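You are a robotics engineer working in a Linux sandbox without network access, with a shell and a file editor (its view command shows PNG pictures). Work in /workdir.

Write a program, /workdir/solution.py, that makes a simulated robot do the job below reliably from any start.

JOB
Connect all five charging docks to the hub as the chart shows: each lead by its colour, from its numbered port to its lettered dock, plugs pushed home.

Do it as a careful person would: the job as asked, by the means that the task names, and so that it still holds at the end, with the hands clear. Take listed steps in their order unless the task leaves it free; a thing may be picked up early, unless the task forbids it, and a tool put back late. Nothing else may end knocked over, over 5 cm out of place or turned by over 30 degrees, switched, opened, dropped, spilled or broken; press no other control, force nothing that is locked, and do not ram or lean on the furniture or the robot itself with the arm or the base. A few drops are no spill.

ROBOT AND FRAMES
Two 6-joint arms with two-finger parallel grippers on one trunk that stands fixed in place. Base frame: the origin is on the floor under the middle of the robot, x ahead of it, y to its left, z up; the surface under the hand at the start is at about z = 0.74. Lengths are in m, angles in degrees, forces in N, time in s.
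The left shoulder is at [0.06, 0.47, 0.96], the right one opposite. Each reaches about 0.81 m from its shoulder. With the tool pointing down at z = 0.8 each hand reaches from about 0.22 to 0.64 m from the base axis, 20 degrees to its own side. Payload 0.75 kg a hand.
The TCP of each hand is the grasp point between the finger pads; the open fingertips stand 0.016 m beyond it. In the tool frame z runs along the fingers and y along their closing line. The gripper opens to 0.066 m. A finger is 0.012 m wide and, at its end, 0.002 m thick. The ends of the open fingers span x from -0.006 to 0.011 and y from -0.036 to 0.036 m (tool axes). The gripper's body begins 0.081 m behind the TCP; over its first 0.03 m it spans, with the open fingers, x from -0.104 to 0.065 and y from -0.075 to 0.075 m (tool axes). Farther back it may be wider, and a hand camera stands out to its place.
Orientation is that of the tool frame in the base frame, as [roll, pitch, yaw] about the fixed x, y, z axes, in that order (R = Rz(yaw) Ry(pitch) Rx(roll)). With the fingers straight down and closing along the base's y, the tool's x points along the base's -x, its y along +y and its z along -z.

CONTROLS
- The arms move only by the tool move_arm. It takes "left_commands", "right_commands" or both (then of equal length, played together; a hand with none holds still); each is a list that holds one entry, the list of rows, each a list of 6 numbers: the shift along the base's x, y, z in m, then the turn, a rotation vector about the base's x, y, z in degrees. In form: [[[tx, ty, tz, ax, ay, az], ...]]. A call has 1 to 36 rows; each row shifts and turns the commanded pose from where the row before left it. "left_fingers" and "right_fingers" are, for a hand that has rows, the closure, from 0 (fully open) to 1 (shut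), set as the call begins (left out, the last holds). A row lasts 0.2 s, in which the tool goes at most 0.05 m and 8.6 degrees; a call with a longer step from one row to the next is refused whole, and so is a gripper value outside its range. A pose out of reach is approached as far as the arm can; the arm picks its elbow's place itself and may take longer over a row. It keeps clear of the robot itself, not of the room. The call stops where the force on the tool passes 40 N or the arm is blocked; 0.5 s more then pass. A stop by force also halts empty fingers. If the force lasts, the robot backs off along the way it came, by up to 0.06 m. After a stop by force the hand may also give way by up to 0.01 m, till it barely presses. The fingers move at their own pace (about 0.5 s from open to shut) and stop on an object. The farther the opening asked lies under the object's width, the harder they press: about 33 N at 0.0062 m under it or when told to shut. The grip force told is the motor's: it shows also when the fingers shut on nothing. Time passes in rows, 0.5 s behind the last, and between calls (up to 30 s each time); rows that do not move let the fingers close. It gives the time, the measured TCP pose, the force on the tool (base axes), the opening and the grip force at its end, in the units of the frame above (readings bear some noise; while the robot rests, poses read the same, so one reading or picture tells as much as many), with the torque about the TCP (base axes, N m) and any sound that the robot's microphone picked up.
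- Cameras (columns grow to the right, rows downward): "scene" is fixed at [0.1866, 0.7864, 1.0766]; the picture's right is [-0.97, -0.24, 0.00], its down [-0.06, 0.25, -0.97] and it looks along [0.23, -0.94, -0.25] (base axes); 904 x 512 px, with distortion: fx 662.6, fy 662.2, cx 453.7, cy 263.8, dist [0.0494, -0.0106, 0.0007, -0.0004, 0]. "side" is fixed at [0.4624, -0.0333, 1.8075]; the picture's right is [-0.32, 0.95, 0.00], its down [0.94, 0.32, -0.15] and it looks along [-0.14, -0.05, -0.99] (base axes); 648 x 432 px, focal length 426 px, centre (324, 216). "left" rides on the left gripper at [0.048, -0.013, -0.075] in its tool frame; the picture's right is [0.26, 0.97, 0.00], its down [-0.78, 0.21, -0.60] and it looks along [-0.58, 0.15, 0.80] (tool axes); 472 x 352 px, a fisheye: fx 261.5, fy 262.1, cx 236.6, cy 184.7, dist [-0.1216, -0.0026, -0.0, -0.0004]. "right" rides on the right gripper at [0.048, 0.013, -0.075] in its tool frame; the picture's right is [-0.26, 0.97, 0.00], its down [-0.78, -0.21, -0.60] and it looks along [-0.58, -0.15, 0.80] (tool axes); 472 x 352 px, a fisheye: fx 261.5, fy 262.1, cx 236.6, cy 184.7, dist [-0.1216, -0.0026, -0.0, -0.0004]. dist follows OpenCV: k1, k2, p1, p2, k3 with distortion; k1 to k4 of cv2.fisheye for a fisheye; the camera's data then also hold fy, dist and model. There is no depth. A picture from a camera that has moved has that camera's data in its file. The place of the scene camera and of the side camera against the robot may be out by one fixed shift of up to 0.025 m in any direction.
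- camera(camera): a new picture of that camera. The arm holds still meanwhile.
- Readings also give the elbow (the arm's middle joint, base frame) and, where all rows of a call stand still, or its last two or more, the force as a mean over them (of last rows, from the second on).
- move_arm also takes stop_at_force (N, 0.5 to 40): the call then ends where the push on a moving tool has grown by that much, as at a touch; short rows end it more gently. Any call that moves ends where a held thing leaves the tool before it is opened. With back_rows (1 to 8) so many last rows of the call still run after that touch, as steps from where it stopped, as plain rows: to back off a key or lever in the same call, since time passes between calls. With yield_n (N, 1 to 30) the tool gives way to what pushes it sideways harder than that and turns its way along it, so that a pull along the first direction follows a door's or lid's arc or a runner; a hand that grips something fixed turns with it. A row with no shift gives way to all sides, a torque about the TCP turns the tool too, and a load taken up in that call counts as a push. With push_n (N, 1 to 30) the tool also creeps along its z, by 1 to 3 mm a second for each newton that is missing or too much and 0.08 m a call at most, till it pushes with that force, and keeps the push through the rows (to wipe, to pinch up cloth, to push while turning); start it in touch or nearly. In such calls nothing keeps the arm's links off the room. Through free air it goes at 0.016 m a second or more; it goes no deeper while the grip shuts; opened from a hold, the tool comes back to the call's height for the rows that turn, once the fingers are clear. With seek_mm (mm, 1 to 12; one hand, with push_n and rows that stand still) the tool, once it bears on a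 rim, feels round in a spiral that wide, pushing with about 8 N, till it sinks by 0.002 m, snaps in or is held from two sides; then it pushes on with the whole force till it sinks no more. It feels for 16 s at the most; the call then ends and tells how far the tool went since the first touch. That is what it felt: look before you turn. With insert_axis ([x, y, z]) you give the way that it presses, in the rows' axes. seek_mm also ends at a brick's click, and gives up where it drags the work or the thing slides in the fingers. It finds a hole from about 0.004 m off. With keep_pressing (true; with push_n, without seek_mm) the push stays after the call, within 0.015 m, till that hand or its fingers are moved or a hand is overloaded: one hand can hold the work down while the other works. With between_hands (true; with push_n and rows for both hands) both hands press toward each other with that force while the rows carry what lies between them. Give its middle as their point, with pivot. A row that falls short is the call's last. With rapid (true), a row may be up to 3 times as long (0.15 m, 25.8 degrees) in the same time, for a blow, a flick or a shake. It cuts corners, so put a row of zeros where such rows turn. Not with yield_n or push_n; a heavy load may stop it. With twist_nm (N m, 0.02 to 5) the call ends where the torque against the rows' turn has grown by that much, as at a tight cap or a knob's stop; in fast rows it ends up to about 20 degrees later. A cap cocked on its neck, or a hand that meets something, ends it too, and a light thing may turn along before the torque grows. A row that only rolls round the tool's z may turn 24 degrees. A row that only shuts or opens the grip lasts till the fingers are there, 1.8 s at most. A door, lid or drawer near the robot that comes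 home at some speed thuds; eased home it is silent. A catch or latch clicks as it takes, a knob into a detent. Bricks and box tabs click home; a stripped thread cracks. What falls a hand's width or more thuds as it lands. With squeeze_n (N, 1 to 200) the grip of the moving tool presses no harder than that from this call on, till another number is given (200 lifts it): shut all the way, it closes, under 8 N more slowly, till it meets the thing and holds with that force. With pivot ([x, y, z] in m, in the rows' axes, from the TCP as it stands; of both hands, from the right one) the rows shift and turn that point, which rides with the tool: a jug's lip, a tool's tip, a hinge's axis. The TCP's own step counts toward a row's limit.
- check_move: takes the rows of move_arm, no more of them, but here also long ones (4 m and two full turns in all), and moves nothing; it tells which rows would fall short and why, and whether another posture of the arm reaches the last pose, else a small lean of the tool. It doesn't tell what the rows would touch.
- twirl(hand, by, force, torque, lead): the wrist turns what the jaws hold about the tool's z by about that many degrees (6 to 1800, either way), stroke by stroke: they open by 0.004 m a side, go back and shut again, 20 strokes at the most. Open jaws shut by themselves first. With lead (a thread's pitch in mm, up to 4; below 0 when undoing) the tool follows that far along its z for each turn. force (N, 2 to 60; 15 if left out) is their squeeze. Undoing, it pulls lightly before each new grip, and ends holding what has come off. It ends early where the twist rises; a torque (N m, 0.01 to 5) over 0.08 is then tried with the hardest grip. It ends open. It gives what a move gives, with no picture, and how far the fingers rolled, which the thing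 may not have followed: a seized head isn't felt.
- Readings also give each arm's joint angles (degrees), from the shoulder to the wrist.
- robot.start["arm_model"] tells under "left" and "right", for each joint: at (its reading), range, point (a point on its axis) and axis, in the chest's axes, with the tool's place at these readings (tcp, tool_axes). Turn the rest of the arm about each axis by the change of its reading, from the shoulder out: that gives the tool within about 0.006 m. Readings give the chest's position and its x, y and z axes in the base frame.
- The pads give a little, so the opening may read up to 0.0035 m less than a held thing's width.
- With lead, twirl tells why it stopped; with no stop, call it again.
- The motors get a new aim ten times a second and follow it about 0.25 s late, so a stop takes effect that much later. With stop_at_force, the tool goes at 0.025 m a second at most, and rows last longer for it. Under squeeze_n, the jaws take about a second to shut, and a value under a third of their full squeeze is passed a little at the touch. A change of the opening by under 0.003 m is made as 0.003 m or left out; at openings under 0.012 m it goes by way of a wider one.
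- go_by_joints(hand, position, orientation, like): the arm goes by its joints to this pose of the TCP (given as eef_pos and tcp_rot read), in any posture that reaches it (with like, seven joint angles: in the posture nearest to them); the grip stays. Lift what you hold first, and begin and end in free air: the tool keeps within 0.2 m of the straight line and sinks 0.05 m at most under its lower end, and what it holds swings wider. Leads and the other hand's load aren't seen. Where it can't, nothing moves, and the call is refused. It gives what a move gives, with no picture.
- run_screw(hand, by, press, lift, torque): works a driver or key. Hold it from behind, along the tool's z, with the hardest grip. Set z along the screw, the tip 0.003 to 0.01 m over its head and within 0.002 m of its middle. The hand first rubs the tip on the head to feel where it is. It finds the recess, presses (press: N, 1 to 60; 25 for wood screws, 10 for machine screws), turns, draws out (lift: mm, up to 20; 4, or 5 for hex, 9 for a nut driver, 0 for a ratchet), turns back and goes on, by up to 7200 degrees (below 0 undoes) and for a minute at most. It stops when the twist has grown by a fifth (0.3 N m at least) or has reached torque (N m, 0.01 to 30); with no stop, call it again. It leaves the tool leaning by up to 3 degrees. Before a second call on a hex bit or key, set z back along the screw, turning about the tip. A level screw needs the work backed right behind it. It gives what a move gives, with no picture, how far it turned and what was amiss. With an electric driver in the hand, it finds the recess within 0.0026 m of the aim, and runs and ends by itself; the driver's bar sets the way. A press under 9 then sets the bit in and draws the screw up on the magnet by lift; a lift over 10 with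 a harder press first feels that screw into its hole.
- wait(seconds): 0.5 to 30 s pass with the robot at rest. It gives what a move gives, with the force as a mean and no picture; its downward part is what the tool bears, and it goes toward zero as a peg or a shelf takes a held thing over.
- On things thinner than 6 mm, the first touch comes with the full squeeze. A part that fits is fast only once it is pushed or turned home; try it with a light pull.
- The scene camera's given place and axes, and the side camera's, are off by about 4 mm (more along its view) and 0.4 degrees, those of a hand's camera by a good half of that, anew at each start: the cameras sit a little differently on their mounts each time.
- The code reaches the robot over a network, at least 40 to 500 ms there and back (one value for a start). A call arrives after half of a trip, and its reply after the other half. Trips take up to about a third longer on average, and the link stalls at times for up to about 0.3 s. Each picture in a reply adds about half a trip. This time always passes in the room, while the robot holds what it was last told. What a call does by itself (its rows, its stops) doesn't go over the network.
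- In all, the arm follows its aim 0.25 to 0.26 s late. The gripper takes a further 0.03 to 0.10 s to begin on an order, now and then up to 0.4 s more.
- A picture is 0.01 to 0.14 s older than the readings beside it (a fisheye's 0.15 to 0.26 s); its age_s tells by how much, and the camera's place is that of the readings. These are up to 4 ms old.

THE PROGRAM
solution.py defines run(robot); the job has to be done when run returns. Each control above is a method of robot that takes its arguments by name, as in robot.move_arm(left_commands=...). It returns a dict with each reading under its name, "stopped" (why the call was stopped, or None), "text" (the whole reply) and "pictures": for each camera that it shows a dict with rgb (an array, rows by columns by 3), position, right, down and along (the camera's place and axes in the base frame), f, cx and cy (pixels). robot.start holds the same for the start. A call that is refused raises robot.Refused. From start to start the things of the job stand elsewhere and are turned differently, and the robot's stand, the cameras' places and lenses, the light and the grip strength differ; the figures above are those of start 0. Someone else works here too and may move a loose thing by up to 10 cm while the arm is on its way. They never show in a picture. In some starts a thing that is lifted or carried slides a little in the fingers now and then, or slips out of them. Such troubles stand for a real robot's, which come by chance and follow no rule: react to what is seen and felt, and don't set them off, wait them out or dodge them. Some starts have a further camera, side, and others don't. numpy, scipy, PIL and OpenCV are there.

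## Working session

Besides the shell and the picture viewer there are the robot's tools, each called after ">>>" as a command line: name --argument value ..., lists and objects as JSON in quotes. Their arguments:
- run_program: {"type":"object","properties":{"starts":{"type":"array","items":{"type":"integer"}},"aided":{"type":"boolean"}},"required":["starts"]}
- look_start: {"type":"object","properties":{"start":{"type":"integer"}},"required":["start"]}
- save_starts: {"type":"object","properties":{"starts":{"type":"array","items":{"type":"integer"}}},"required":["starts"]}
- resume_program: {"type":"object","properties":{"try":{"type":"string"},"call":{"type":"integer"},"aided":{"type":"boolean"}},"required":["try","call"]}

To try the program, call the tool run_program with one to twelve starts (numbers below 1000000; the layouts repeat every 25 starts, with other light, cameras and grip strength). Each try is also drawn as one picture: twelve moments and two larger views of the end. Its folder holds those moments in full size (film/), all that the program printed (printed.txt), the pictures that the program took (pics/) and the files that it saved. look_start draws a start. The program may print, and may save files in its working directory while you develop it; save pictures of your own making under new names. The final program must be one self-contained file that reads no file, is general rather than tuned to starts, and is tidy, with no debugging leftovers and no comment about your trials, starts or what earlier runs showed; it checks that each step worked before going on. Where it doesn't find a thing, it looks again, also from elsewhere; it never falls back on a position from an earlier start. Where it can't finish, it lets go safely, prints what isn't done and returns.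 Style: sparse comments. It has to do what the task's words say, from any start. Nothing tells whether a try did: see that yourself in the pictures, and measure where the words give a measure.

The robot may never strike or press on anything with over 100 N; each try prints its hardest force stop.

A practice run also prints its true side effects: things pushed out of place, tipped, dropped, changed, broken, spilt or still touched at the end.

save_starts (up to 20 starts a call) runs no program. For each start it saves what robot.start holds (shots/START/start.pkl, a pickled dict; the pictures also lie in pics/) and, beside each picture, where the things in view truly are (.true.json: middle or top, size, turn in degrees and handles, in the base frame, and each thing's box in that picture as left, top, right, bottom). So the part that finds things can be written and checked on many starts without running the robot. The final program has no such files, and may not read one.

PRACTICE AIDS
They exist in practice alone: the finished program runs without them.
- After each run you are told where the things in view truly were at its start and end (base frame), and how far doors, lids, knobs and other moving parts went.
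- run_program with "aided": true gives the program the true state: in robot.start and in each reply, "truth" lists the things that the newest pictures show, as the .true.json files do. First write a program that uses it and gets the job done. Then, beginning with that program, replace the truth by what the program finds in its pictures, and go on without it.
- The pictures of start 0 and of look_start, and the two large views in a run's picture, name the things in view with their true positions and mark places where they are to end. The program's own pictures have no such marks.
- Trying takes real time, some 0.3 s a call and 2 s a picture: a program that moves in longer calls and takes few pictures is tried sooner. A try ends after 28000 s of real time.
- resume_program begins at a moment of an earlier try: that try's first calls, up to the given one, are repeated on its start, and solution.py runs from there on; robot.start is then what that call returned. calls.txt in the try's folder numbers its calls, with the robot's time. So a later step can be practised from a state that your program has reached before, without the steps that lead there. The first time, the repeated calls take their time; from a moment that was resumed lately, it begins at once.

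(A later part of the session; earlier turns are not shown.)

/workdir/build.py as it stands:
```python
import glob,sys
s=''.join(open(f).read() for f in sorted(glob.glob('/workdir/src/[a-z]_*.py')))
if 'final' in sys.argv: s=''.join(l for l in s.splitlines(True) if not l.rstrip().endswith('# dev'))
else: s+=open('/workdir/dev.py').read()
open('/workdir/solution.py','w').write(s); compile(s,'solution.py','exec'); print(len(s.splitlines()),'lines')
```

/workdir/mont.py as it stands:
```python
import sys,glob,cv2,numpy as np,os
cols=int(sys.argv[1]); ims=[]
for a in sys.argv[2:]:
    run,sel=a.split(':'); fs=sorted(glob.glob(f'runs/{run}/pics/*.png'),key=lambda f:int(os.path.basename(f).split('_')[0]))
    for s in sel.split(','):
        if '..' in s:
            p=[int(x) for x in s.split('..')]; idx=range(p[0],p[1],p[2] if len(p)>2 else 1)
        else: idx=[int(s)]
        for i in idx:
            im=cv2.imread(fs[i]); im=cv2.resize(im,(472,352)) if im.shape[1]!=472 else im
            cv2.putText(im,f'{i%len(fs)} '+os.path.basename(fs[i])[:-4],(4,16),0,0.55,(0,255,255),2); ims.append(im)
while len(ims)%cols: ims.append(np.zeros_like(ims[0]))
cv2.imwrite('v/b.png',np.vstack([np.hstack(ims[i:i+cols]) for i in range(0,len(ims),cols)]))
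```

```bash
cd /workdir && cat src/i_order.py
```

```text
# ---------------------------------------------------------------- the order of moves

Move = namedtuple("Move", "errand spot ready", defaults=(None, 0))


def hull(*groups):
    return cv2.convexHull(np.float32(np.concatenate(groups) / MM))


def outside(region, place):
    """How far a place lies outside a convex region."""
    return -cv2.pointPolygonTest(region, (place[0] / MM, place[1] / MM), True) * MM


def behind(pose, distance):
    return pose[:2, 3] - distance * pose[:2, 0]


def tail(pose, length):
    return hull([pose[:2, 3], behind(pose, length)])


def leg_of(pose):
    return np.linspace(pose[:2, 3], behind(pose, 0.11), 56)


class Planner:
    """Chooses moves, each an errand and a spot on the table to lay its plug on, or None for the plug's socket.

    Leads with short ways come first, and flat plugs before round ones. Plugs that a lead would sweep or cover are set
    aside beforehand. Leads with long ways are walked, plug by plug, along the lane behind the finished ones.
    """
    LENGTH, TAIL, LEASH, LANE = 0.42, 0.06, 0.265, 0.205

    def __init__(self, work):
        self.work, self.lane = work, work.bench.front() - self.LANE
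        self.waiting, self.drawn, self.pending = set(), set(), []
        self.leads = sorted(zip(work.plugs[::2], work.plugs[1::2]), key=lambda lead: sum(abs(self.way(plug)) for plug in lead))
        self.side = {plug: np.sign(work.pose_of(plug)[1, 3] - work.pose_of(plug.partner)[1, 3]) or 1 for plug in work.plugs}
        middle = tool_pose((self.lane, 0, TABLE), 0, PITCHES[0])
        self.reach = {arm: Chain.REACH + arm.chain.stretch(middle) - arm.chain.stretch(work.bench.reading_for(arm, middle))
                      for arm in work.arms}

    def way(self, plug):
        return self.work.socket(plug)[1] - self.work.pose_of(plug)[1, 3]

    def footprint(self, first, second):
        """The corners of the area that a lead takes up with its plugs in these poses."""
        depth = 0.19 * np.sqrt(max(0.1, 1 - (np.linalg.norm(first[:2, 3] - second[:2, 3]) / self.LENGTH) ** 2))
        return np.array([behind(pose, back) for pose in (first, second) for back in (-0.015, depth)])

    def area(self, plug):
        return self.footprint(self.work.pose_of(plug), self.work.pose_of(plug.partner))

    def claim(self, lead):
        """All that a lead will pass over until it is connected."""
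        final = self.footprint(*map(self.work.seated, lead))
        walked = not any(plug.home for plug in lead) and min(abs(self.way(plug)) for plug in lead) > 0.18
        return hull(self.area(lead[0]), final, final - (0.12 * walked, 0))

    def pull(self, plug, pose):
        """How far the other end of its lead is dragged when a plug is brought to a pose."""
        return np.linalg.norm(behind(pose, self.TAIL) - behind(self.work.pose_of(plug.partner), self.TAIL)) - self.LEASH

    def spare(self, errands, spot):
        """Roughly how much reach the best of the errands has left on a spot."""
        tools = {errand.pitch: tool_pose(spot[:3, 3] + 0.012 * Z, heading(spot), errand.pitch) for errand in errands}
        return max([self.reach[errand.arm] - errand.arm.chain.stretch(tools[errand.pitch]) for errand in errands] + [-1])

    def readiness(self, plug, spot):
        """From 0 to 1, how surely the plug can go straight from a spot to its socket, even if it swings a little."""
        errands = [errand for errand in self.work.inserters(plug) if self.spare([errand], spot) > 0]
        swung = [spot @ frame(turn=rot(swing * DEG * Z)) for swing in ((-22, -8, 8, 22) if plug.partner.home else (-10, 10))]
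        return np.mean([next((1 for errand in errands if errand.ease_at(pose) > 0.25), 0) for pose in swung])

    def spots(self, plug, xs):
        """Poses on the table, turned the way that the cable lets a plug lie there, each with what speaks against it."""
        work, ys, partner = self.work, self.work.bench.places()[:, 1], self.work.pose_of(plug.partner)
        others = [other for other in work.plugs if other is not plug and not other.home]
        arches = [hull(self.area(flat)) for flat, _ in self.leads if flat.home and flat.partner.home]
        slopes = [tail(work.seated(other), 0.09) for other in work.plugs if other.home and other.colour != plug.colour]
        litter = blur(sum(layer for colour, layer in work.cables.items() if colour != plug.colour), 11)
        for x in xs:
            for y in np.arange(max(ys.min() - 0.22, -0.56), min(ys.max() + 0.24, 0.56), 0.01):
                away = (x, y) - partner[:2, 3]
                chord, span = np.arctan2(away[1], away[0]), min(np.linalg.norm(away), 0.33)
                looped = plug.partner.home and self.side[plug] * away[1] < -0.03
                if plug.partner.home and not looped:
                    chord = self.side[plug] * (self.side[plug] * chord % (2 * np.pi))
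                slack = 1 - span / self.LENGTH
                friction = (np.interp(span, (0.16, 0.21), (18, -12 if plug.partner.home else -4)) - 20 * looped) * DEG
                spot = plug.shape.lying(x, y, np.sign(chord) * max(0, abs(chord) - slack ** 0.5 * (2 + 0.3 * slack) - friction))
                cost = 0.15 * looped + 4 * max(0, self.pull(plug, spot)) + 0.4 * sample(litter, Plan.cells(spot[:3, 3]))
                cost += sum(4 * max(0, 0.06 - np.linalg.norm(work.pose_of(other)[:2, 3] - (x, y))) for other in others)
                cost += 4 * max(0, 0.03 - outside(tail(spot, 0.1), partner[:2, 3]), 0.03 - outside(tail(partner, 0.1), (x, y)))
                cost += sum(3 * max(0, 0.025 - outside(arch, (x, y))) for arch in arches)
                cost += sum(8 * max(0, 0.025 - outside(slope, (x, y))) for slope in slopes)
                yield cost, spot

    def hand(self, plug):
        """On which side of its lead's other end a plug lies; in doubt, as it first did."""
        return np.sign((self.work.pose_of(plug) - self.work.pose_of(plug.partner))[1, 3] + 0.04 * self.side[plug])

    def overtakes(self, plug, spot, berth=0.0):
        return not plug.partner.home and (spot - self.work.pose_of(plug.partner))[1, 3] * self.hand(plug) < berth

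    def in_order(self, plug):
        """Whether a lead's ends lie the same way round as their sockets, so that they need not cross."""
        return self.hand(plug) * (self.work.socket(plug) - self.work.socket(plug.partner))[1] > 0

    def best_move(self, plug, rated, worth):
        """The move to the best of the rated spots that an arm can bring the plug to; readiness counts by worth."""
        takers, best, move = self.work.takers(plug), np.inf, None
        rated = [(cost, spot) for cost, spot in sorted(rated, key=itemgetter(0)) if self.spare(takers, spot) > 0.012]
        for cost, spot in rated[:130 if plug.partner.home else 70]:
            if cost - worth < best:
                ready = self.readiness(plug, spot)
                for limit in (70, 45) if cost - worth * ready < best else ():
                    lying = plug.shape.lying(*spot[:2, 3], np.clip(heading(spot), -limit * DEG, limit * DEG))
                    errand = easiest(takers, lambda errand: errand.ease_at(lying))
                    if errand:
                        best, move = cost - worth * ready, Move(errand, lying, ready)
                    if errand or abs(heading(spot)) < 45 * DEG:
                        break
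        return move

    def insertion(self, plug):
        errand = easiest(self.work.takers(plug), lambda errand: errand.ease_in())
        return errand and Move(errand)

    def walk(self, plug, berth=0.06, gain=0.04):
        """A move along the lane that brings a plug nearer to its socket or within reach of the arm that serves it."""
        goal, tied, rated = self.work.socket(plug)[1], plug.partner.home, []
        for cost, spot in self.spots(plug, self.lane + np.array([-0.025, 0, 0.03] + [0.055] * tied)):
            x, y = spot[:2, 3]
            if not self.overtakes(plug, spot, berth) and all(abs(y - tried) > (0.015 if tied else 0.035) for tried in plug.tried):
                cost += 0.1 * abs(y - goal) + 0.03 * abs(heading(spot)) if tied else abs(y - goal)
                rated.append((cost + 0.5 * abs(x - self.lane), spot))
        move = self.best_move(plug, rated, 0.3 if tied else 0.1)
        if move and (abs(move.spot[1, 3] - goal) < abs(self.way(plug)) - gain or move.ready > 0.7 and not self.insertion(plug)):
            return move

    def advance(self, plug):
        """The next move of a plug, or of its lead's other end where that has to go first."""
        insertion, partner, seated = self.insertion(plug), plug.partner, self.work.seated(plug)
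        follows = not partner.home and self.way(partner) * self.way(plug) > 0 and abs(self.way(partner)) > 0.15
        early = self.pull(plug, seated) > 0.025 or self.in_order(plug) and self.overtakes(plug, seated, -0.015)
        if insertion and not (follows and early):
            return insertion
        walkers = [partner, plug] if insertion else [plug] + [partner] * bool(follows)
        for walker in sorted(walkers, key=lambda walker: len(walker.tried)):
            move = self.walk(walker)
            if move:
                return move
        move = insertion or not self.in_order(plug) and self.walk(plug, -1)
        if not move and not partner.home and self.pull(partner, self.work.seated(partner)) < 0.025:
            move = self.insertion(partner)
        return move or self.walk(plug, -1) or not partner.home and self.walk(partner, -1) or self.walk(plug, -1, -1)

    def lies_under(self, plug, other):
        """Whether a plug's lead lies under that of another."""
        return self.work.upper.get(frozenset((plug.colour, other.colour))) == other.colour and (
            cv2.intersectConvexConvex(hull(self.area(plug)), hull(self.area(other)))[0] > 0
            or not plug.home and self.runs_over(other, leg_of(self.work.pose_of(plug))))

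    def runs_over(self, plug, places):
        """Whether a plug's lead was seen on any of these places."""
        return sample(self.work.cables[plug.colour], Plan.cells(places)).max() > 0.5

    def target(self, move):
        return self.work.seated(move.errand.plug) if move.spot is None else move.spot

    def in_the_way(self, move):
        """The loose plugs that a move would sweep or cover, the outermost first."""
        work, plug, target = self.work, move.errand.plug, self.target(move)
        after = self.footprint(target, work.pose_of(plug.partner))
        found = [other for other in work.plugs if other.seen and other.colour != plug.colour and outside(
            hull(after) if self.lies_under(other, plug) else hull(after, self.area(plug)), other.seen.place) < 0.022]
        if plug.partner.seen and move.spot is None and outside(tail(target, 0.14), plug.partner.seen.place) < 0.03:
            found.append(plug.partner)
        return sorted(found, key=lambda other: -abs(other.seen.place[1] - after[:, 1].mean()))

    def uncover(self, plug, target):
        """A move that draws another lead off, so that carrying the plug will not hook the two together."""
        leg = leg_of(plug.seen.pose)
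        path = np.linspace(leg[[0, -1]], target[:2, 3], 30)[3:].reshape(-1, 2)
        for lead in self.leads:
            if lead[0].colour in self.waiting or not self.lies_under(plug, lead[0]) or not any(end.seen for end in lead):
                continue
            over_leg = min(outside(tail(self.work.pose_of(end), 0.1), place) for end in lead for place in path)
            crossed = self.runs_over(lead[0], np.linspace(leg, target[:2, 3], 80))
            if crossed or min(over_leg, outside(hull(self.area(lead[0])), plug.seen.place)) <= 0.008:
                move = self.draw_off(lead, plug, crossed)
                if move:
                    return move

    def draw_off(self, lead, plug, crossed=False):
        """A move that brings a lead to one side of a plug's lead, its farther end first."""
        work = self.work
        self.waiting.add(plug.colour)
        own = np.array([work.pose_of(end)[1, 3] for end in (plug, plug.partner)])
        side = np.sign(sum(work.pose_of(end)[1, 3] for end in lead) - own.sum() + 0.4 * self.way(lead[0]))
        near, far = sorted(lead, key=lambda end: side * work.pose_of(end)[1, 3])
        limits = {far: max(side * own) + 0.11, near: max(side * own) + 0.045}
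        for end in lead:
            if crossed and end.seen and end.partner.home and side * end.seen.place[1] > limits[end] - 0.03:
                limits[end] = side * end.seen.place[1] + 0.13
        ends = [end for end in limits if end.seen and (end is near or side * end.seen.place[1] < limits[end] - 0.02)]
        for end in ends[::-1]:
            if self.next_plug() in lead and side * work.socket(end)[1] > limits[end]:
                return self.cleared(self.advance(end))
        return self.set_aside(ends[0], lambda y: side * y > limits[ends[0]]) if ends else None

    def unhook(self, plug, other, pivot):
        """A move that takes a plug across the leg of another lead, with its cable running straight from the pivot."""
        pose = self.work.pose_of(other)
        side = -np.sign(transform(inverse(pose), self.work.pose_of(plug)[:3, 3])[1])
        rated = []
        for along in np.arange(-0.07, 0.03, 0.015):
            place = transform(pose, (along, 0.045 * side, 0))[:2]
            rated.append((abs(along + 0.01), plug.shape.lying(*place, np.arctan2(*(place - pivot)[::-1]))))
        return self.best_move(plug, rated, 0)

    def draw_out(self, plug):
        """A move that draws a loop away from where the plug's lead has to turn over, which would knot the two."""
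        claim = self.claim((plug, plug.partner))
        ys = claim[:, 0, 1] * MM
        for lead in self.leads:
            loop = self.area(lead[0])[1::2].mean(0)
            if (plug not in lead and lead not in self.drawn and all(end.seen for end in lead)
                    and not self.in_order(plug) and outside(claim, loop) < 0.01):
                side = np.sign(sum(end.seen.place[1] for end in lead) / 2 - ys.mean())
                shift = np.clip(max(side * ys) - side * loop[1] + 0.02, 0.06, 0.13)
                self.drawn.add(lead)
                for end in sorted(lead, key=lambda end: -side * end.seen.place[1]):
                    self.pending.append((end, side, min(side * end.seen.place[1] + shift, 0.48)))
        while self.pending:
            end, side, limit = self.pending[0]
            move = end.seen and side * end.seen.place[1] < limit - 0.02 and self.set_aside(end, lambda y: side * y > limit)
            if move:
                return move
            self.pending.pop(0)

    def set_aside(self, plug, allowed=None):
        """A move that takes a plug out of the way of the leads before it, or first what lies on its lead."""
        work, here, due = self.work, plug.seen.place, self.next_plug()
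        if plug.asides > 2:
            return None
        others = [other for other in work.plugs if other.seen and other.colour != plug.colour]
        rank = {lead[0].colour: rank for rank, lead in enumerate(self.leads)}
        move = self.uncover(plug, plug.seen.pose)
        for other in sorted(others, key=lambda other: -abs(other.seen.place[1] - here[1])):
            if (not move and rank[other.colour] > rank[plug.colour] and self.lies_under(plug, other)
                    and outside(hull(self.area(plug)), other.seen.place) < 0.015):
                move = self.set_aside(other)
        if move:
            return move
        claims = [self.claim(lead) for lead in self.leads[:rank[plug.colour]] if not all(end.home for end in lead)]
        if plug is due.partner and not allowed:
            claims.append(tail(work.seated(due), 0.14))
        tops = [hull(self.area(other)) for other in others if other.kind == "flat" and self.lies_under(plug, other)]
        rated = []
        for cost, spot in self.spots(plug, self.lane + np.array([-0.04, -0.02, 0, 0.04, 0.08, 0.12])):
            place, covered = spot[:2, 3], hull(self.footprint(spot, work.pose_of(plug.partner)))
            if not allowed or allowed(place[1]):
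                cost += np.linalg.norm(place - here[:2]) + 0.12 * self.overtakes(plug, spot) + 0.03 * abs(heading(spot))
                cost += sum(6 * max(0, 0.04 - outside(claim, place)) for claim in claims)
                cost += 0.06 * sum(outside(top, place) < 0.01 for top in tops)
                cost += sum(0.2 if other.colour in self.waiting else 0.06 for other in others
                            if outside(covered, other.seen.place) < 0.015)
                rated.append((cost, spot))
        move = self.best_move(plug, rated, 0.04)
        if move and np.linalg.norm(move.spot[:2, 3] - here[:2]) > 0.015:
            first = self.uncover(plug, move.spot)
            plug.asides += not first
            return first or move

    def straddles(self, move, plug):
        """Whether a move would lay a lead round both ends of the plug's lead."""
        low, high = sorted(pose[1, 3] for pose in (self.target(move), self.work.pose_of(move.errand.plug.partner)))
        return all(low < self.work.pose_of(end)[1, 3] < high for end in (plug, plug.partner))

    def cleared(self, move):
        """The move, or one that has to come before it."""
        first = move and self.uncover(move.errand.plug, self.target(move))
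        for other in self.in_the_way(move) if move else []:
            if not first and other.colour not in self.waiting:
                first = self.set_aside(other)
                if first and first.errand.plug is other and self.straddles(first, move.errand.plug):
                    other.asides -= 1
                    first = self.draw_off(next(lead for lead in self.leads if other in lead), move.errand.plug) or first
        return first or move

    def next_plug(self):
        return next((plug for lead in self.leads for plug in lead if not plug.home and not plug.given_up), None)

    def next_move(self):
        self.waiting.clear()
        return self.draw_out(self.next_plug()) or self.cleared(self.advance(self.next_plug()))

    def note_lift(self, plug):
        """A lifted lead comes down on top of the others, unless it still runs under one."""
        plug.partner.tried = []
        for other, _ in self.leads:
            if other.colour != plug.colour and not self.lies_under(plug, other):
                self.work.upper[frozenset((plug.colour, other.colour))] = plug.colour
```

```bash
cd /workdir && python3 mont.py 4 041_start268:124,128,129,130,131,132,133,134,137,138,139,140,141,142,143,144,145,146,147,148
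```

```text
(no output)
```

View /workdir/v/b.png

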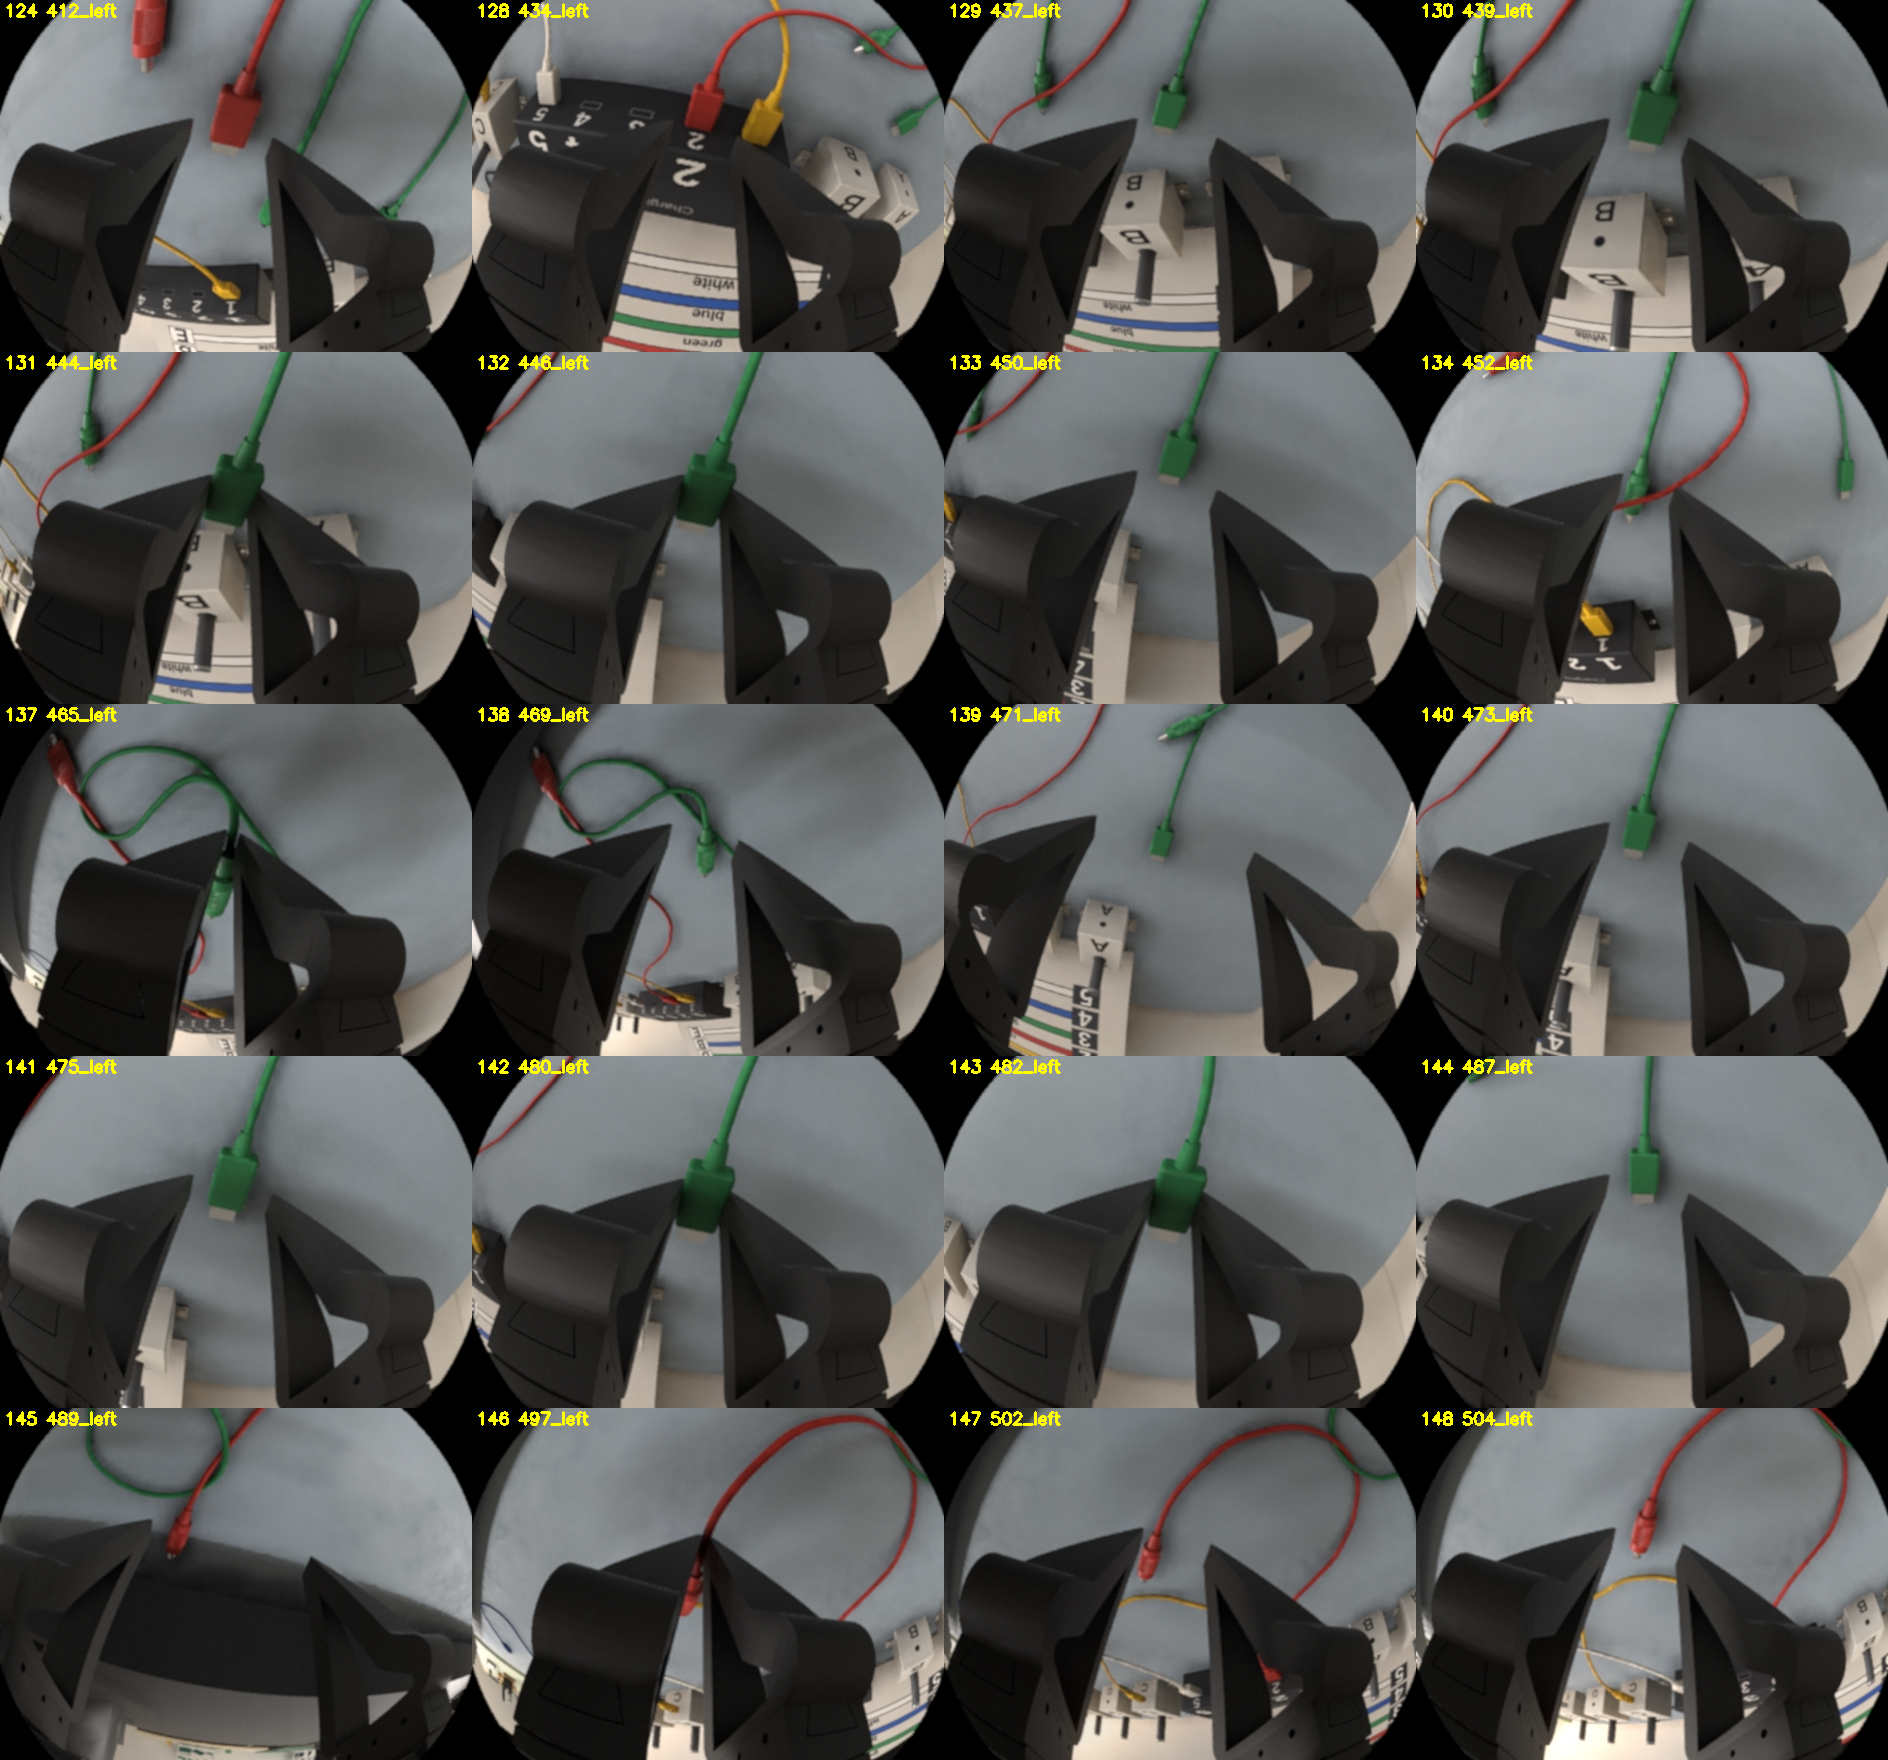

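```bash
cd /workdir && python3 build.py && cat lg.sh && cat pl.sh
```

```text
2375 lines
for r in "$@"; do echo == $r; grep -E "^the |^##|STOP|\[over" runs/$r/notes.txt | sed -E "s/the (\w)\w+ lead's (\w)\w+ plug/\1\2/; s/array//; s/[][()]//g; s/\.( |,|$)/\1/g; s/ +/ /g; s/ via None//; s/ 74[56] / /; s/ from//; s/ right / R/; s/ left / L/; s/stopped in row.*limit at//; s/ the readings are.*measured one//" | awk '/^ over/{printf " @%s",$2;next}/^ STOP/{printf " STOP%s",$2;next}{printf "\n%s",substr($0,1,100)}' | uniq ; echo; done
(python3 p1.py 0 1 2 3 4 5 6 7 8 9 10 11 12 2>&1 | grep -v '^[lr]' > v/new_a.txt) & (sleep 3; python3 p1.py 13 14 15 16 17 18 19 20 21 22 23 24 2>&1 | grep -v '^[lr]' > v/new_b.txt); wait; sed -i "s# [0-9]*s # #" v/new_?.txt
```

>>> run_program --starts '[268,293]'

```text
start 268: the program ran to its end; ended at 1419 s after 1036 calls; force stops 0; side effects: none; picture: runs/042_start268/film.png
truly, at the start (base frame, m): red lead middle [0.362, 0.081, 0.743]; red flat plug middle [0.472, 0.134, 0.745], turned -87.0 degrees; red round plug middle [0.485, 0.044, 0.746], turned -89.0 degrees; blue lead middle [0.273, -0.13, 0.742]; blue flat plug middle [0.395, -0.104, 0.745], turned -99.0 degrees; blue round plug middle [0.382, -0.193, 0.746], turned -99.0 degrees; yellow lead middle [0.362, 0.056, 0.742]; yellow flat plug middle [0.485, 0.09, 0.745], turned -94.0 degrees; yellow round plug middle [0.471, 0.001, 0.746], turned -94.0 degrees; green lead middle [0.342, 0.321, 0.742]; green flat plug middle [0.466, 0.305, 0.745], turned -118.0 degrees; green round plug middle [0.424, 0.225, 0.746], turned -118.0 degrees; white lead middle [0.349, -0.131, 0.743]; white flat plug middle [0.466, -0.097, 0.745], turned -92.0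 degrees; white round plug middle [0.464, -0.187, 0.746], turned -92.0 degrees; docked battery middle [0.572, -0.165, 0.805], turned -90.0 degrees
truly, at the end (base frame, m): red lead middle [0.426, 0.252, 0.768]; red flat plug middle [0.51, 0.131, 0.774], turned -90.0 degrees; red round plug middle [0.511, 0.35, 0.773], turned -90.0 degrees; blue lead middle [0.422, 0.168, 0.768]; blue flat plug middle [0.51, 0.059, 0.774], turned -91.0 degrees; blue round plug middle [0.511, 0.26, 0.774], turned -90.0 degrees; yellow lead middle [0.41, 0.046, 0.754]; yellow flat plug middle [0.51, 0.167, 0.774], turned -90.0 degrees; yellow round plug middle [0.511, -0.075, 0.774], turned -90.0 degrees; green lead middle [0.413, -0.035, 0.756]; green flat plug middle [0.51, 0.095, 0.773], turned -90.0 degrees; green round plug middle [0.511, -0.165, 0.774], turned -90.0 degrees; white lead middle [0.418, -0.109, 0.756]; white flat plug middle [0.51, 0.023, 0.775], turned -90.0 degrees; white round plug middle [0.51, -0.254, 0.774], turned -93.0 degrees; docked battery middle [0.572, 0.35, 0.805], turned -90.0 degrees
950 the red lead's flat plug has to be taken another way
1240 the blue lead's round plug does not show from close by
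1419 calls 1036 time 1418.7 cpu 186.357807086

start 293: the program ran to its end; ended at 1810 s after 981 calls; force stops 1, the hardest at 40 N; side effects: none; picture: runs/042_start293/film.png
truly, at the start (base frame, m): red lead middle [0.362, 0.081, 0.743]; red flat plug middle [0.472, 0.134, 0.745], turned -87.0 degrees; red round plug middle [0.485, 0.044, 0.746], turned -89.0 degrees; blue lead middle [0.273, -0.13, 0.742]; blue flat plug middle [0.395, -0.104, 0.745], turned -99.0 degrees; blue round plug middle [0.382, -0.193, 0.746], turned -99.0 degrees; yellow lead middle [0.362, 0.056, 0.742]; yellow flat plug middle [0.485, 0.09, 0.745], turned -94.0 degrees; yellow round plug middle [0.471, 0.001, 0.746], turned -94.0 degrees; green lead middle [0.342, 0.321, 0.742]; green flat plug middle [0.466, 0.305, 0.745], turned -118.0 degrees; green round plug middle [0.424, 0.225, 0.746], turned -118.0 degrees; white lead middle [0.349, -0.131, 0.743]; white flat plug middle [0.466, -0.097, 0.745], turned -92.0 degrees; white round plug middle [0.464, -0.187, 0.746], turned -92.0 degrees; docked battery middle [0.572, 0.26, 0.805], turned -90.0 degrees
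truly, at the end (base frame, m): red lead middle [0.427, 0.256, 0.767]; red flat plug middle [0.51, 0.131, 0.774], turned -90.0 degrees; red round plug middle [0.511, 0.35, 0.774], turned -90.0 degrees; blue lead middle [0.449, 0.118, 0.77]; blue flat plug middle [0.51, 0.057, 0.774], turned -86.0 degrees; blue round plug middle [0.51, 0.259, 0.774], turned -86.0 degrees; yellow lead middle [0.41, 0.049, 0.753]; yellow flat plug middle [0.51, 0.167, 0.774], turned -90.0 degrees; yellow round plug middle [0.511, -0.075, 0.774], turned -90.0 degrees; green lead middle [0.413, -0.035, 0.756]; green flat plug middle [0.51, 0.095, 0.774], turned -90.0 degrees; green round plug middle [0.511, -0.165, 0.774], turned -90.0 degrees; white lead middle [0.427, -0.089, 0.766]; white flat plug middle [0.328, 0.024, 0.748], turned -176.0 degrees; white round plug middle [0.51, -0.254, 0.774], turned 85.0 degrees; docked battery middle [0.572, 0.35, 0.805], turned -90.0 degrees
stop); the commanded pose is now the measured one
819 the grip on the white lead's flat plug is not right (10.8 mm)
844 the grip on the white lead's flat plug is not right (9.0 mm)
870 the grip on the white lead's flat plug is not right (9.0 mm)
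889       !! right hand out of reach, approached as far as the arm can: row 8 (row 8: the arm can't take that pose from this posture; short by 0.014 m and 7.0 degrees)
892       !! right hand out of reach, approached as far as the arm can: row 1 (row 1: the arm can't take that pose from this posture; short by 0.015 m and 1.0 degrees)
892 the right arm was stopped: out of reach
894       !! right hand out of reach, approached as far as the arm can: row 1 (row 1: the arm can't take that pose from this posture; short by 0.034 m and 1.0 degrees)
896       !! right hand out of reach, approached as far as the arm can: row 1 (row 1: the arm can't take that pose from this posture; short by 0.018 m and 1.0 degrees)
896 the right arm was stopped: out of reach
899       !! right hand out of reach, approached as far as the arm can: row 1 (row 1: the arm can't take that pose from this posture; short by 0.03 m and 2.0 degrees)
903 the right arm was stopped: out of reach
1198 the fingers have come down on something beside the white lead's flat plug
1244 the white lead's flat plug has to be taken another way
1402 the white lead's flat plug is not where it was
1402 the white lead's flat plug cannot be taken up
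1434 the grip on the white lead's flat plug is not right (17.4 mm)
1475 the white lead's flat plug has to be taken another way
1481 the white lead's flat plug has to be taken another way
1487 the white lead's flat plug has to be taken another way
1493 the white lead's flat plug has to be taken another way
1539 the white lead's flat plug has to be taken another way
1563 the grip on the white lead's flat plug is not right (17.7 mm)
1608 the white lead's flat plug has to be taken another way
1655 the grip on the white lead's flat plug is not right (17.7 mm)
1681 the grip on the white lead's flat plug is not right (17.4 mm)
1710 the white lead's flat plug has to be taken another way
1714 the white lead's flat plug has to be taken another way
1718 the white lead's flat plug has to be taken another way
1741 the grip on the white lead's flat plug is not right (17.7 mm)
1802 the grip on the white lead's flat plug is not right (17.7 mm)
1809 not done: the white lead's flat plug is not home
1809 calls 981 time 1809.4 cpu 236.958641449
```

```bash
cd /workdir; bash lg.sh 042_start268; bash lg.sh 042_start293 | head -60; grep -h crossing runs/042_start2*/notes.txt; ls -d runs/*start{18,43,68,93,118,143,168,193,218,243} 2>/dev/null
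```

```text
== 042_start268

rf 2 L22 475 133 4 via 362.7, 213.7, 43 @0
rr A L15 487 44 0 via 302.7, 204 , -32 @1
yf 1 L22 487 89 -3 @2
yr C L28 473 1 -5 via 322.7, -45.9, -70 @3
wf 5 R22 469 -97 -5 via 442.7, -145.9, 0 @4
yr C R22 324 -46 -72 @5
bf 4 R15 398 -104 -8 via 282.7, -25.4, 28 @6
wr E R22 467 -187 -3 via 442.7, -305.4, 0 @7
wf 5 R22 449 -148 11 via 442.7, -245.5, 0 @8
br B R15 385 -193 -9 via 282.7, -195.5, 0 @9
bf 4 R22 283 -26 35 via 282.7, -335.5, 0 @10
br B R8 278 -200 44 via 362.7, -365.5, 0 @11
wf 5 R22 447 -245 -5 via 322.7, 14.6, 60 @12
wr E R22 436 -304 -8 @13
wf 5 R22 321 13 64 via 322.7, 54.7, 70 @14
wf 5 R22 325 54 97 via 322.7, 34.9, 70 @15
wf 5 R22 321 32 91 via 322.7, 74.9, 70 @16
wf 5 R22 328 57 105 via 322.7, 14.9, 70 @17
wf 5 R22 322 13 83 via 322.7, -5.1, 70 @18
wf 5 R22 322 -4 79 via 322.7, -25 , 70 @19
wf 5 R22 322 -23 75 via 322.7, -45 , 70 @20
wf 5 R22 323 -43 72 via 322.7, 95 , 70 @21
wf 5 R22 331 73 107 via 322.7, -64.9, 70 @22
wf 5 R22 321 -61 73 via 322.7, -84.9, 70 @23
wf 5 R22 324 -84 71 via 322.7, -104.9, 70 @24
wf 5 R22 324 -103 68 via 322.7, -124.9, 70 @25
wf 5 R15 323 -122 71 via 322.7, -144.8, 70 @26
wf 5 R15 322 -145 71 via 322.7, -164.8, 70 @27
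wf 5 R15 320 -166 71 via 322.7, -184.8, 70 @28
wf 5 R15 322 -184 71 via 322.7, -204.8, 70 @29
wf 5 R15 323 -193 60 via 322.7, -224.8, 70 @30
wf 5 R15 324 -204 59 via 322.7, -244.7, 70 @31
wf 5 R8 323 -227 55 via 322.7, -264.7, 70 @32
wf 5 R8 329 -242 48 via 322.7, -284.6, 70 @33
wf 5 R8 329 -261 47 via 322.7, -304.6, -70 @34
wf 5 R28 321 -312 -96 via 322.7, 115.4, 70 @35
wf 5 L28 329 99 93 @36
rf 2 L22 363 215 43
## rf has to be taken another way
rf 2 L15 358 219 -32 @37
gf 3 L15 468 304 -28 via 442.7, 395.5, 0 @38
rr A L22 300 164 -84 via 322.7, 25.5, -70 @39
gr D L0 426 225 -28 via 282.7, 305.5, -49 @40
rr A L22 323 25 -72 @41
gr D L0 281 307 -49 via 322.7, 95.5, -58 @42
gf 3 L15 443 393 0 @43
gr D L22 322 98 -60 via 322.7, -124.5, -70 @44
gr D R22 322 -122 -76 @45
bf 4 R22 329 -410 -40 via 322.7, -94.5, 34 @46
br B R8 361 -380 12 via 322.7, -154.5, 0
## br does not show close by
br B R22 359 -370 -28 via 322.7, -154.5, 0 @47
bf 4 R22 322 -93 20 via 322.7, 55.4, 7 @48
br B R22 320 -156 8 via 322.7, -4.6, 0 @49
bf 4 L22 322 55 15 @50
br B L22 324 -3 9 @51
## calls 1036 time 1418.7 cpu 186.4

== 042_start293

rf 2 L22 476 133 4 via 363.6, 211.9, 42 @0
rr A L15 487 43 0 via 283.6, 182 , -26 @1
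yf 1 L22 487 88 -3 @2
yr C L28 473 1 -5 via 323.6, -47.8, -70 @3
wf 5 R22 470 -98 -4 via 443.6, -147.9, 0 @4
yr C R22 323 -45 -72 @5
bf 4 R15 398 -105 -8 via 283.6, -17.4, 32 @6
br B R15 385 -194 -11 via 283.6, 42.6, 0 @7
wr E R8 361 21 -29 @8
wf 5 R22 450 -148 -12 via 323.6, -67.3, 70
## wf is not where it was
wf 5 R22 427 -128 47 via 323.6, -67.3, 70 @9
br B R22 308 -9 51 via 303.6, -207.1, 0
## a cable lies across br
bf 4 R15 289 6 97 via 283.6, -207 , -4
## bf is not where it was
wf 5 L28 327 -65 -77
## wf has to be taken another way
br B righttug 0 290 6 97 via 283.6, -207 , -3
## br has to be taken another way
wf 5 R22 325 -66 103 via 323.6, 73 , 70 @10
bf 4 R22 312 -8 69 via 323.6, -206.9, 0
## a cable lies across bf
wf 5 R22 340 56 103 via 323.6, 53.1, 70 @11
wf 5 L28 324 57 81 STOP408
## the Larm was stopped:  40 N
wf 5 R15 328 56 81 via 323.6, -116.7, 70 @12
wf 5 R22 350 -103 105 via 323.6, -96.7, 70
## the grip on wf is not R10.8 mm
wf 5 R15 351 -109 96 via 323.6, -86.7, 70
## the grip on wf is not R9.0 mm
wf 5 R8 355 -114 88 via 323.6, -86.7, 70
## the grip on wf is not R9.0 mm
wf 5 R22 354 -116 95 via 323.6, -86.7, 70
## !! Rhand out of reach, approached as far as the arm can: row 8 row 8: the arm can't take that pos
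## !! Rhand out of reach, approached as far as the arm can: row 1 row 1: the arm can't take that pos
## the Rarm was stopped: out of reach
wf 5 R15 354 -112 95 via 323.6, -86.7, 70
## !! Rhand out of reach, approached as far as the arm can: row 1 row 1: the arm can't take that pos
## the Rarm was stopped: out of reach
wf 5 R0 354 -112 95 via 323.6, -86.7, 70
## !! Rhand out of reach, approached as far as the arm can: row 1 row 1: the arm can't take that pos
## the Rarm was stopped: out of reach
rf 2 L22 362 212 43 @13
gf 3 L15 468 303 -28 via 443.6, 393.4, 0 @14
rr A L22 280 153 -99 via 283.6, 13.5, -70 @15
gr D L0 426 225 -29 via 283.6, 313.5, -47 @16
rr A L22 284 11 -77 @17
gr D L0 282 314 -48 via 323.6, 93.4, -58 @18
gf 3 L15 440 394 0 @19
gr D L15 324 93 -60 via 323.6, -66.5, -70 @20
wf 5 R28 388 -138 75 via 403.6, -136.5, 18
## the fingers have come down on something beside wf
gr D R22 323 -62 -76 @21
wf 5 R34 397 -125 28 via 363.6, -256.5, 61
## wf has to be taken another way
bf 4 R22 317 -4 68 via 323.6, 53.5, 0 @22
bf 4 L22 329 59 20 @23
crossing yellow red [(29, 7, -0.39)]
crossing white blue [(30, -9, 1.0), (40, -19, -0.07), (35, -19, -0.09), (33, -18, -0.01)]
crossing yellow red [(29, 7, -0.55)]
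crossing white blue [(30, -9, 0.92)]
runs/017_start18
runs/021_start68
runs/023_start118
runs/027_start118
runs/028_start143
runs/032_start168
runs/033_start193
```

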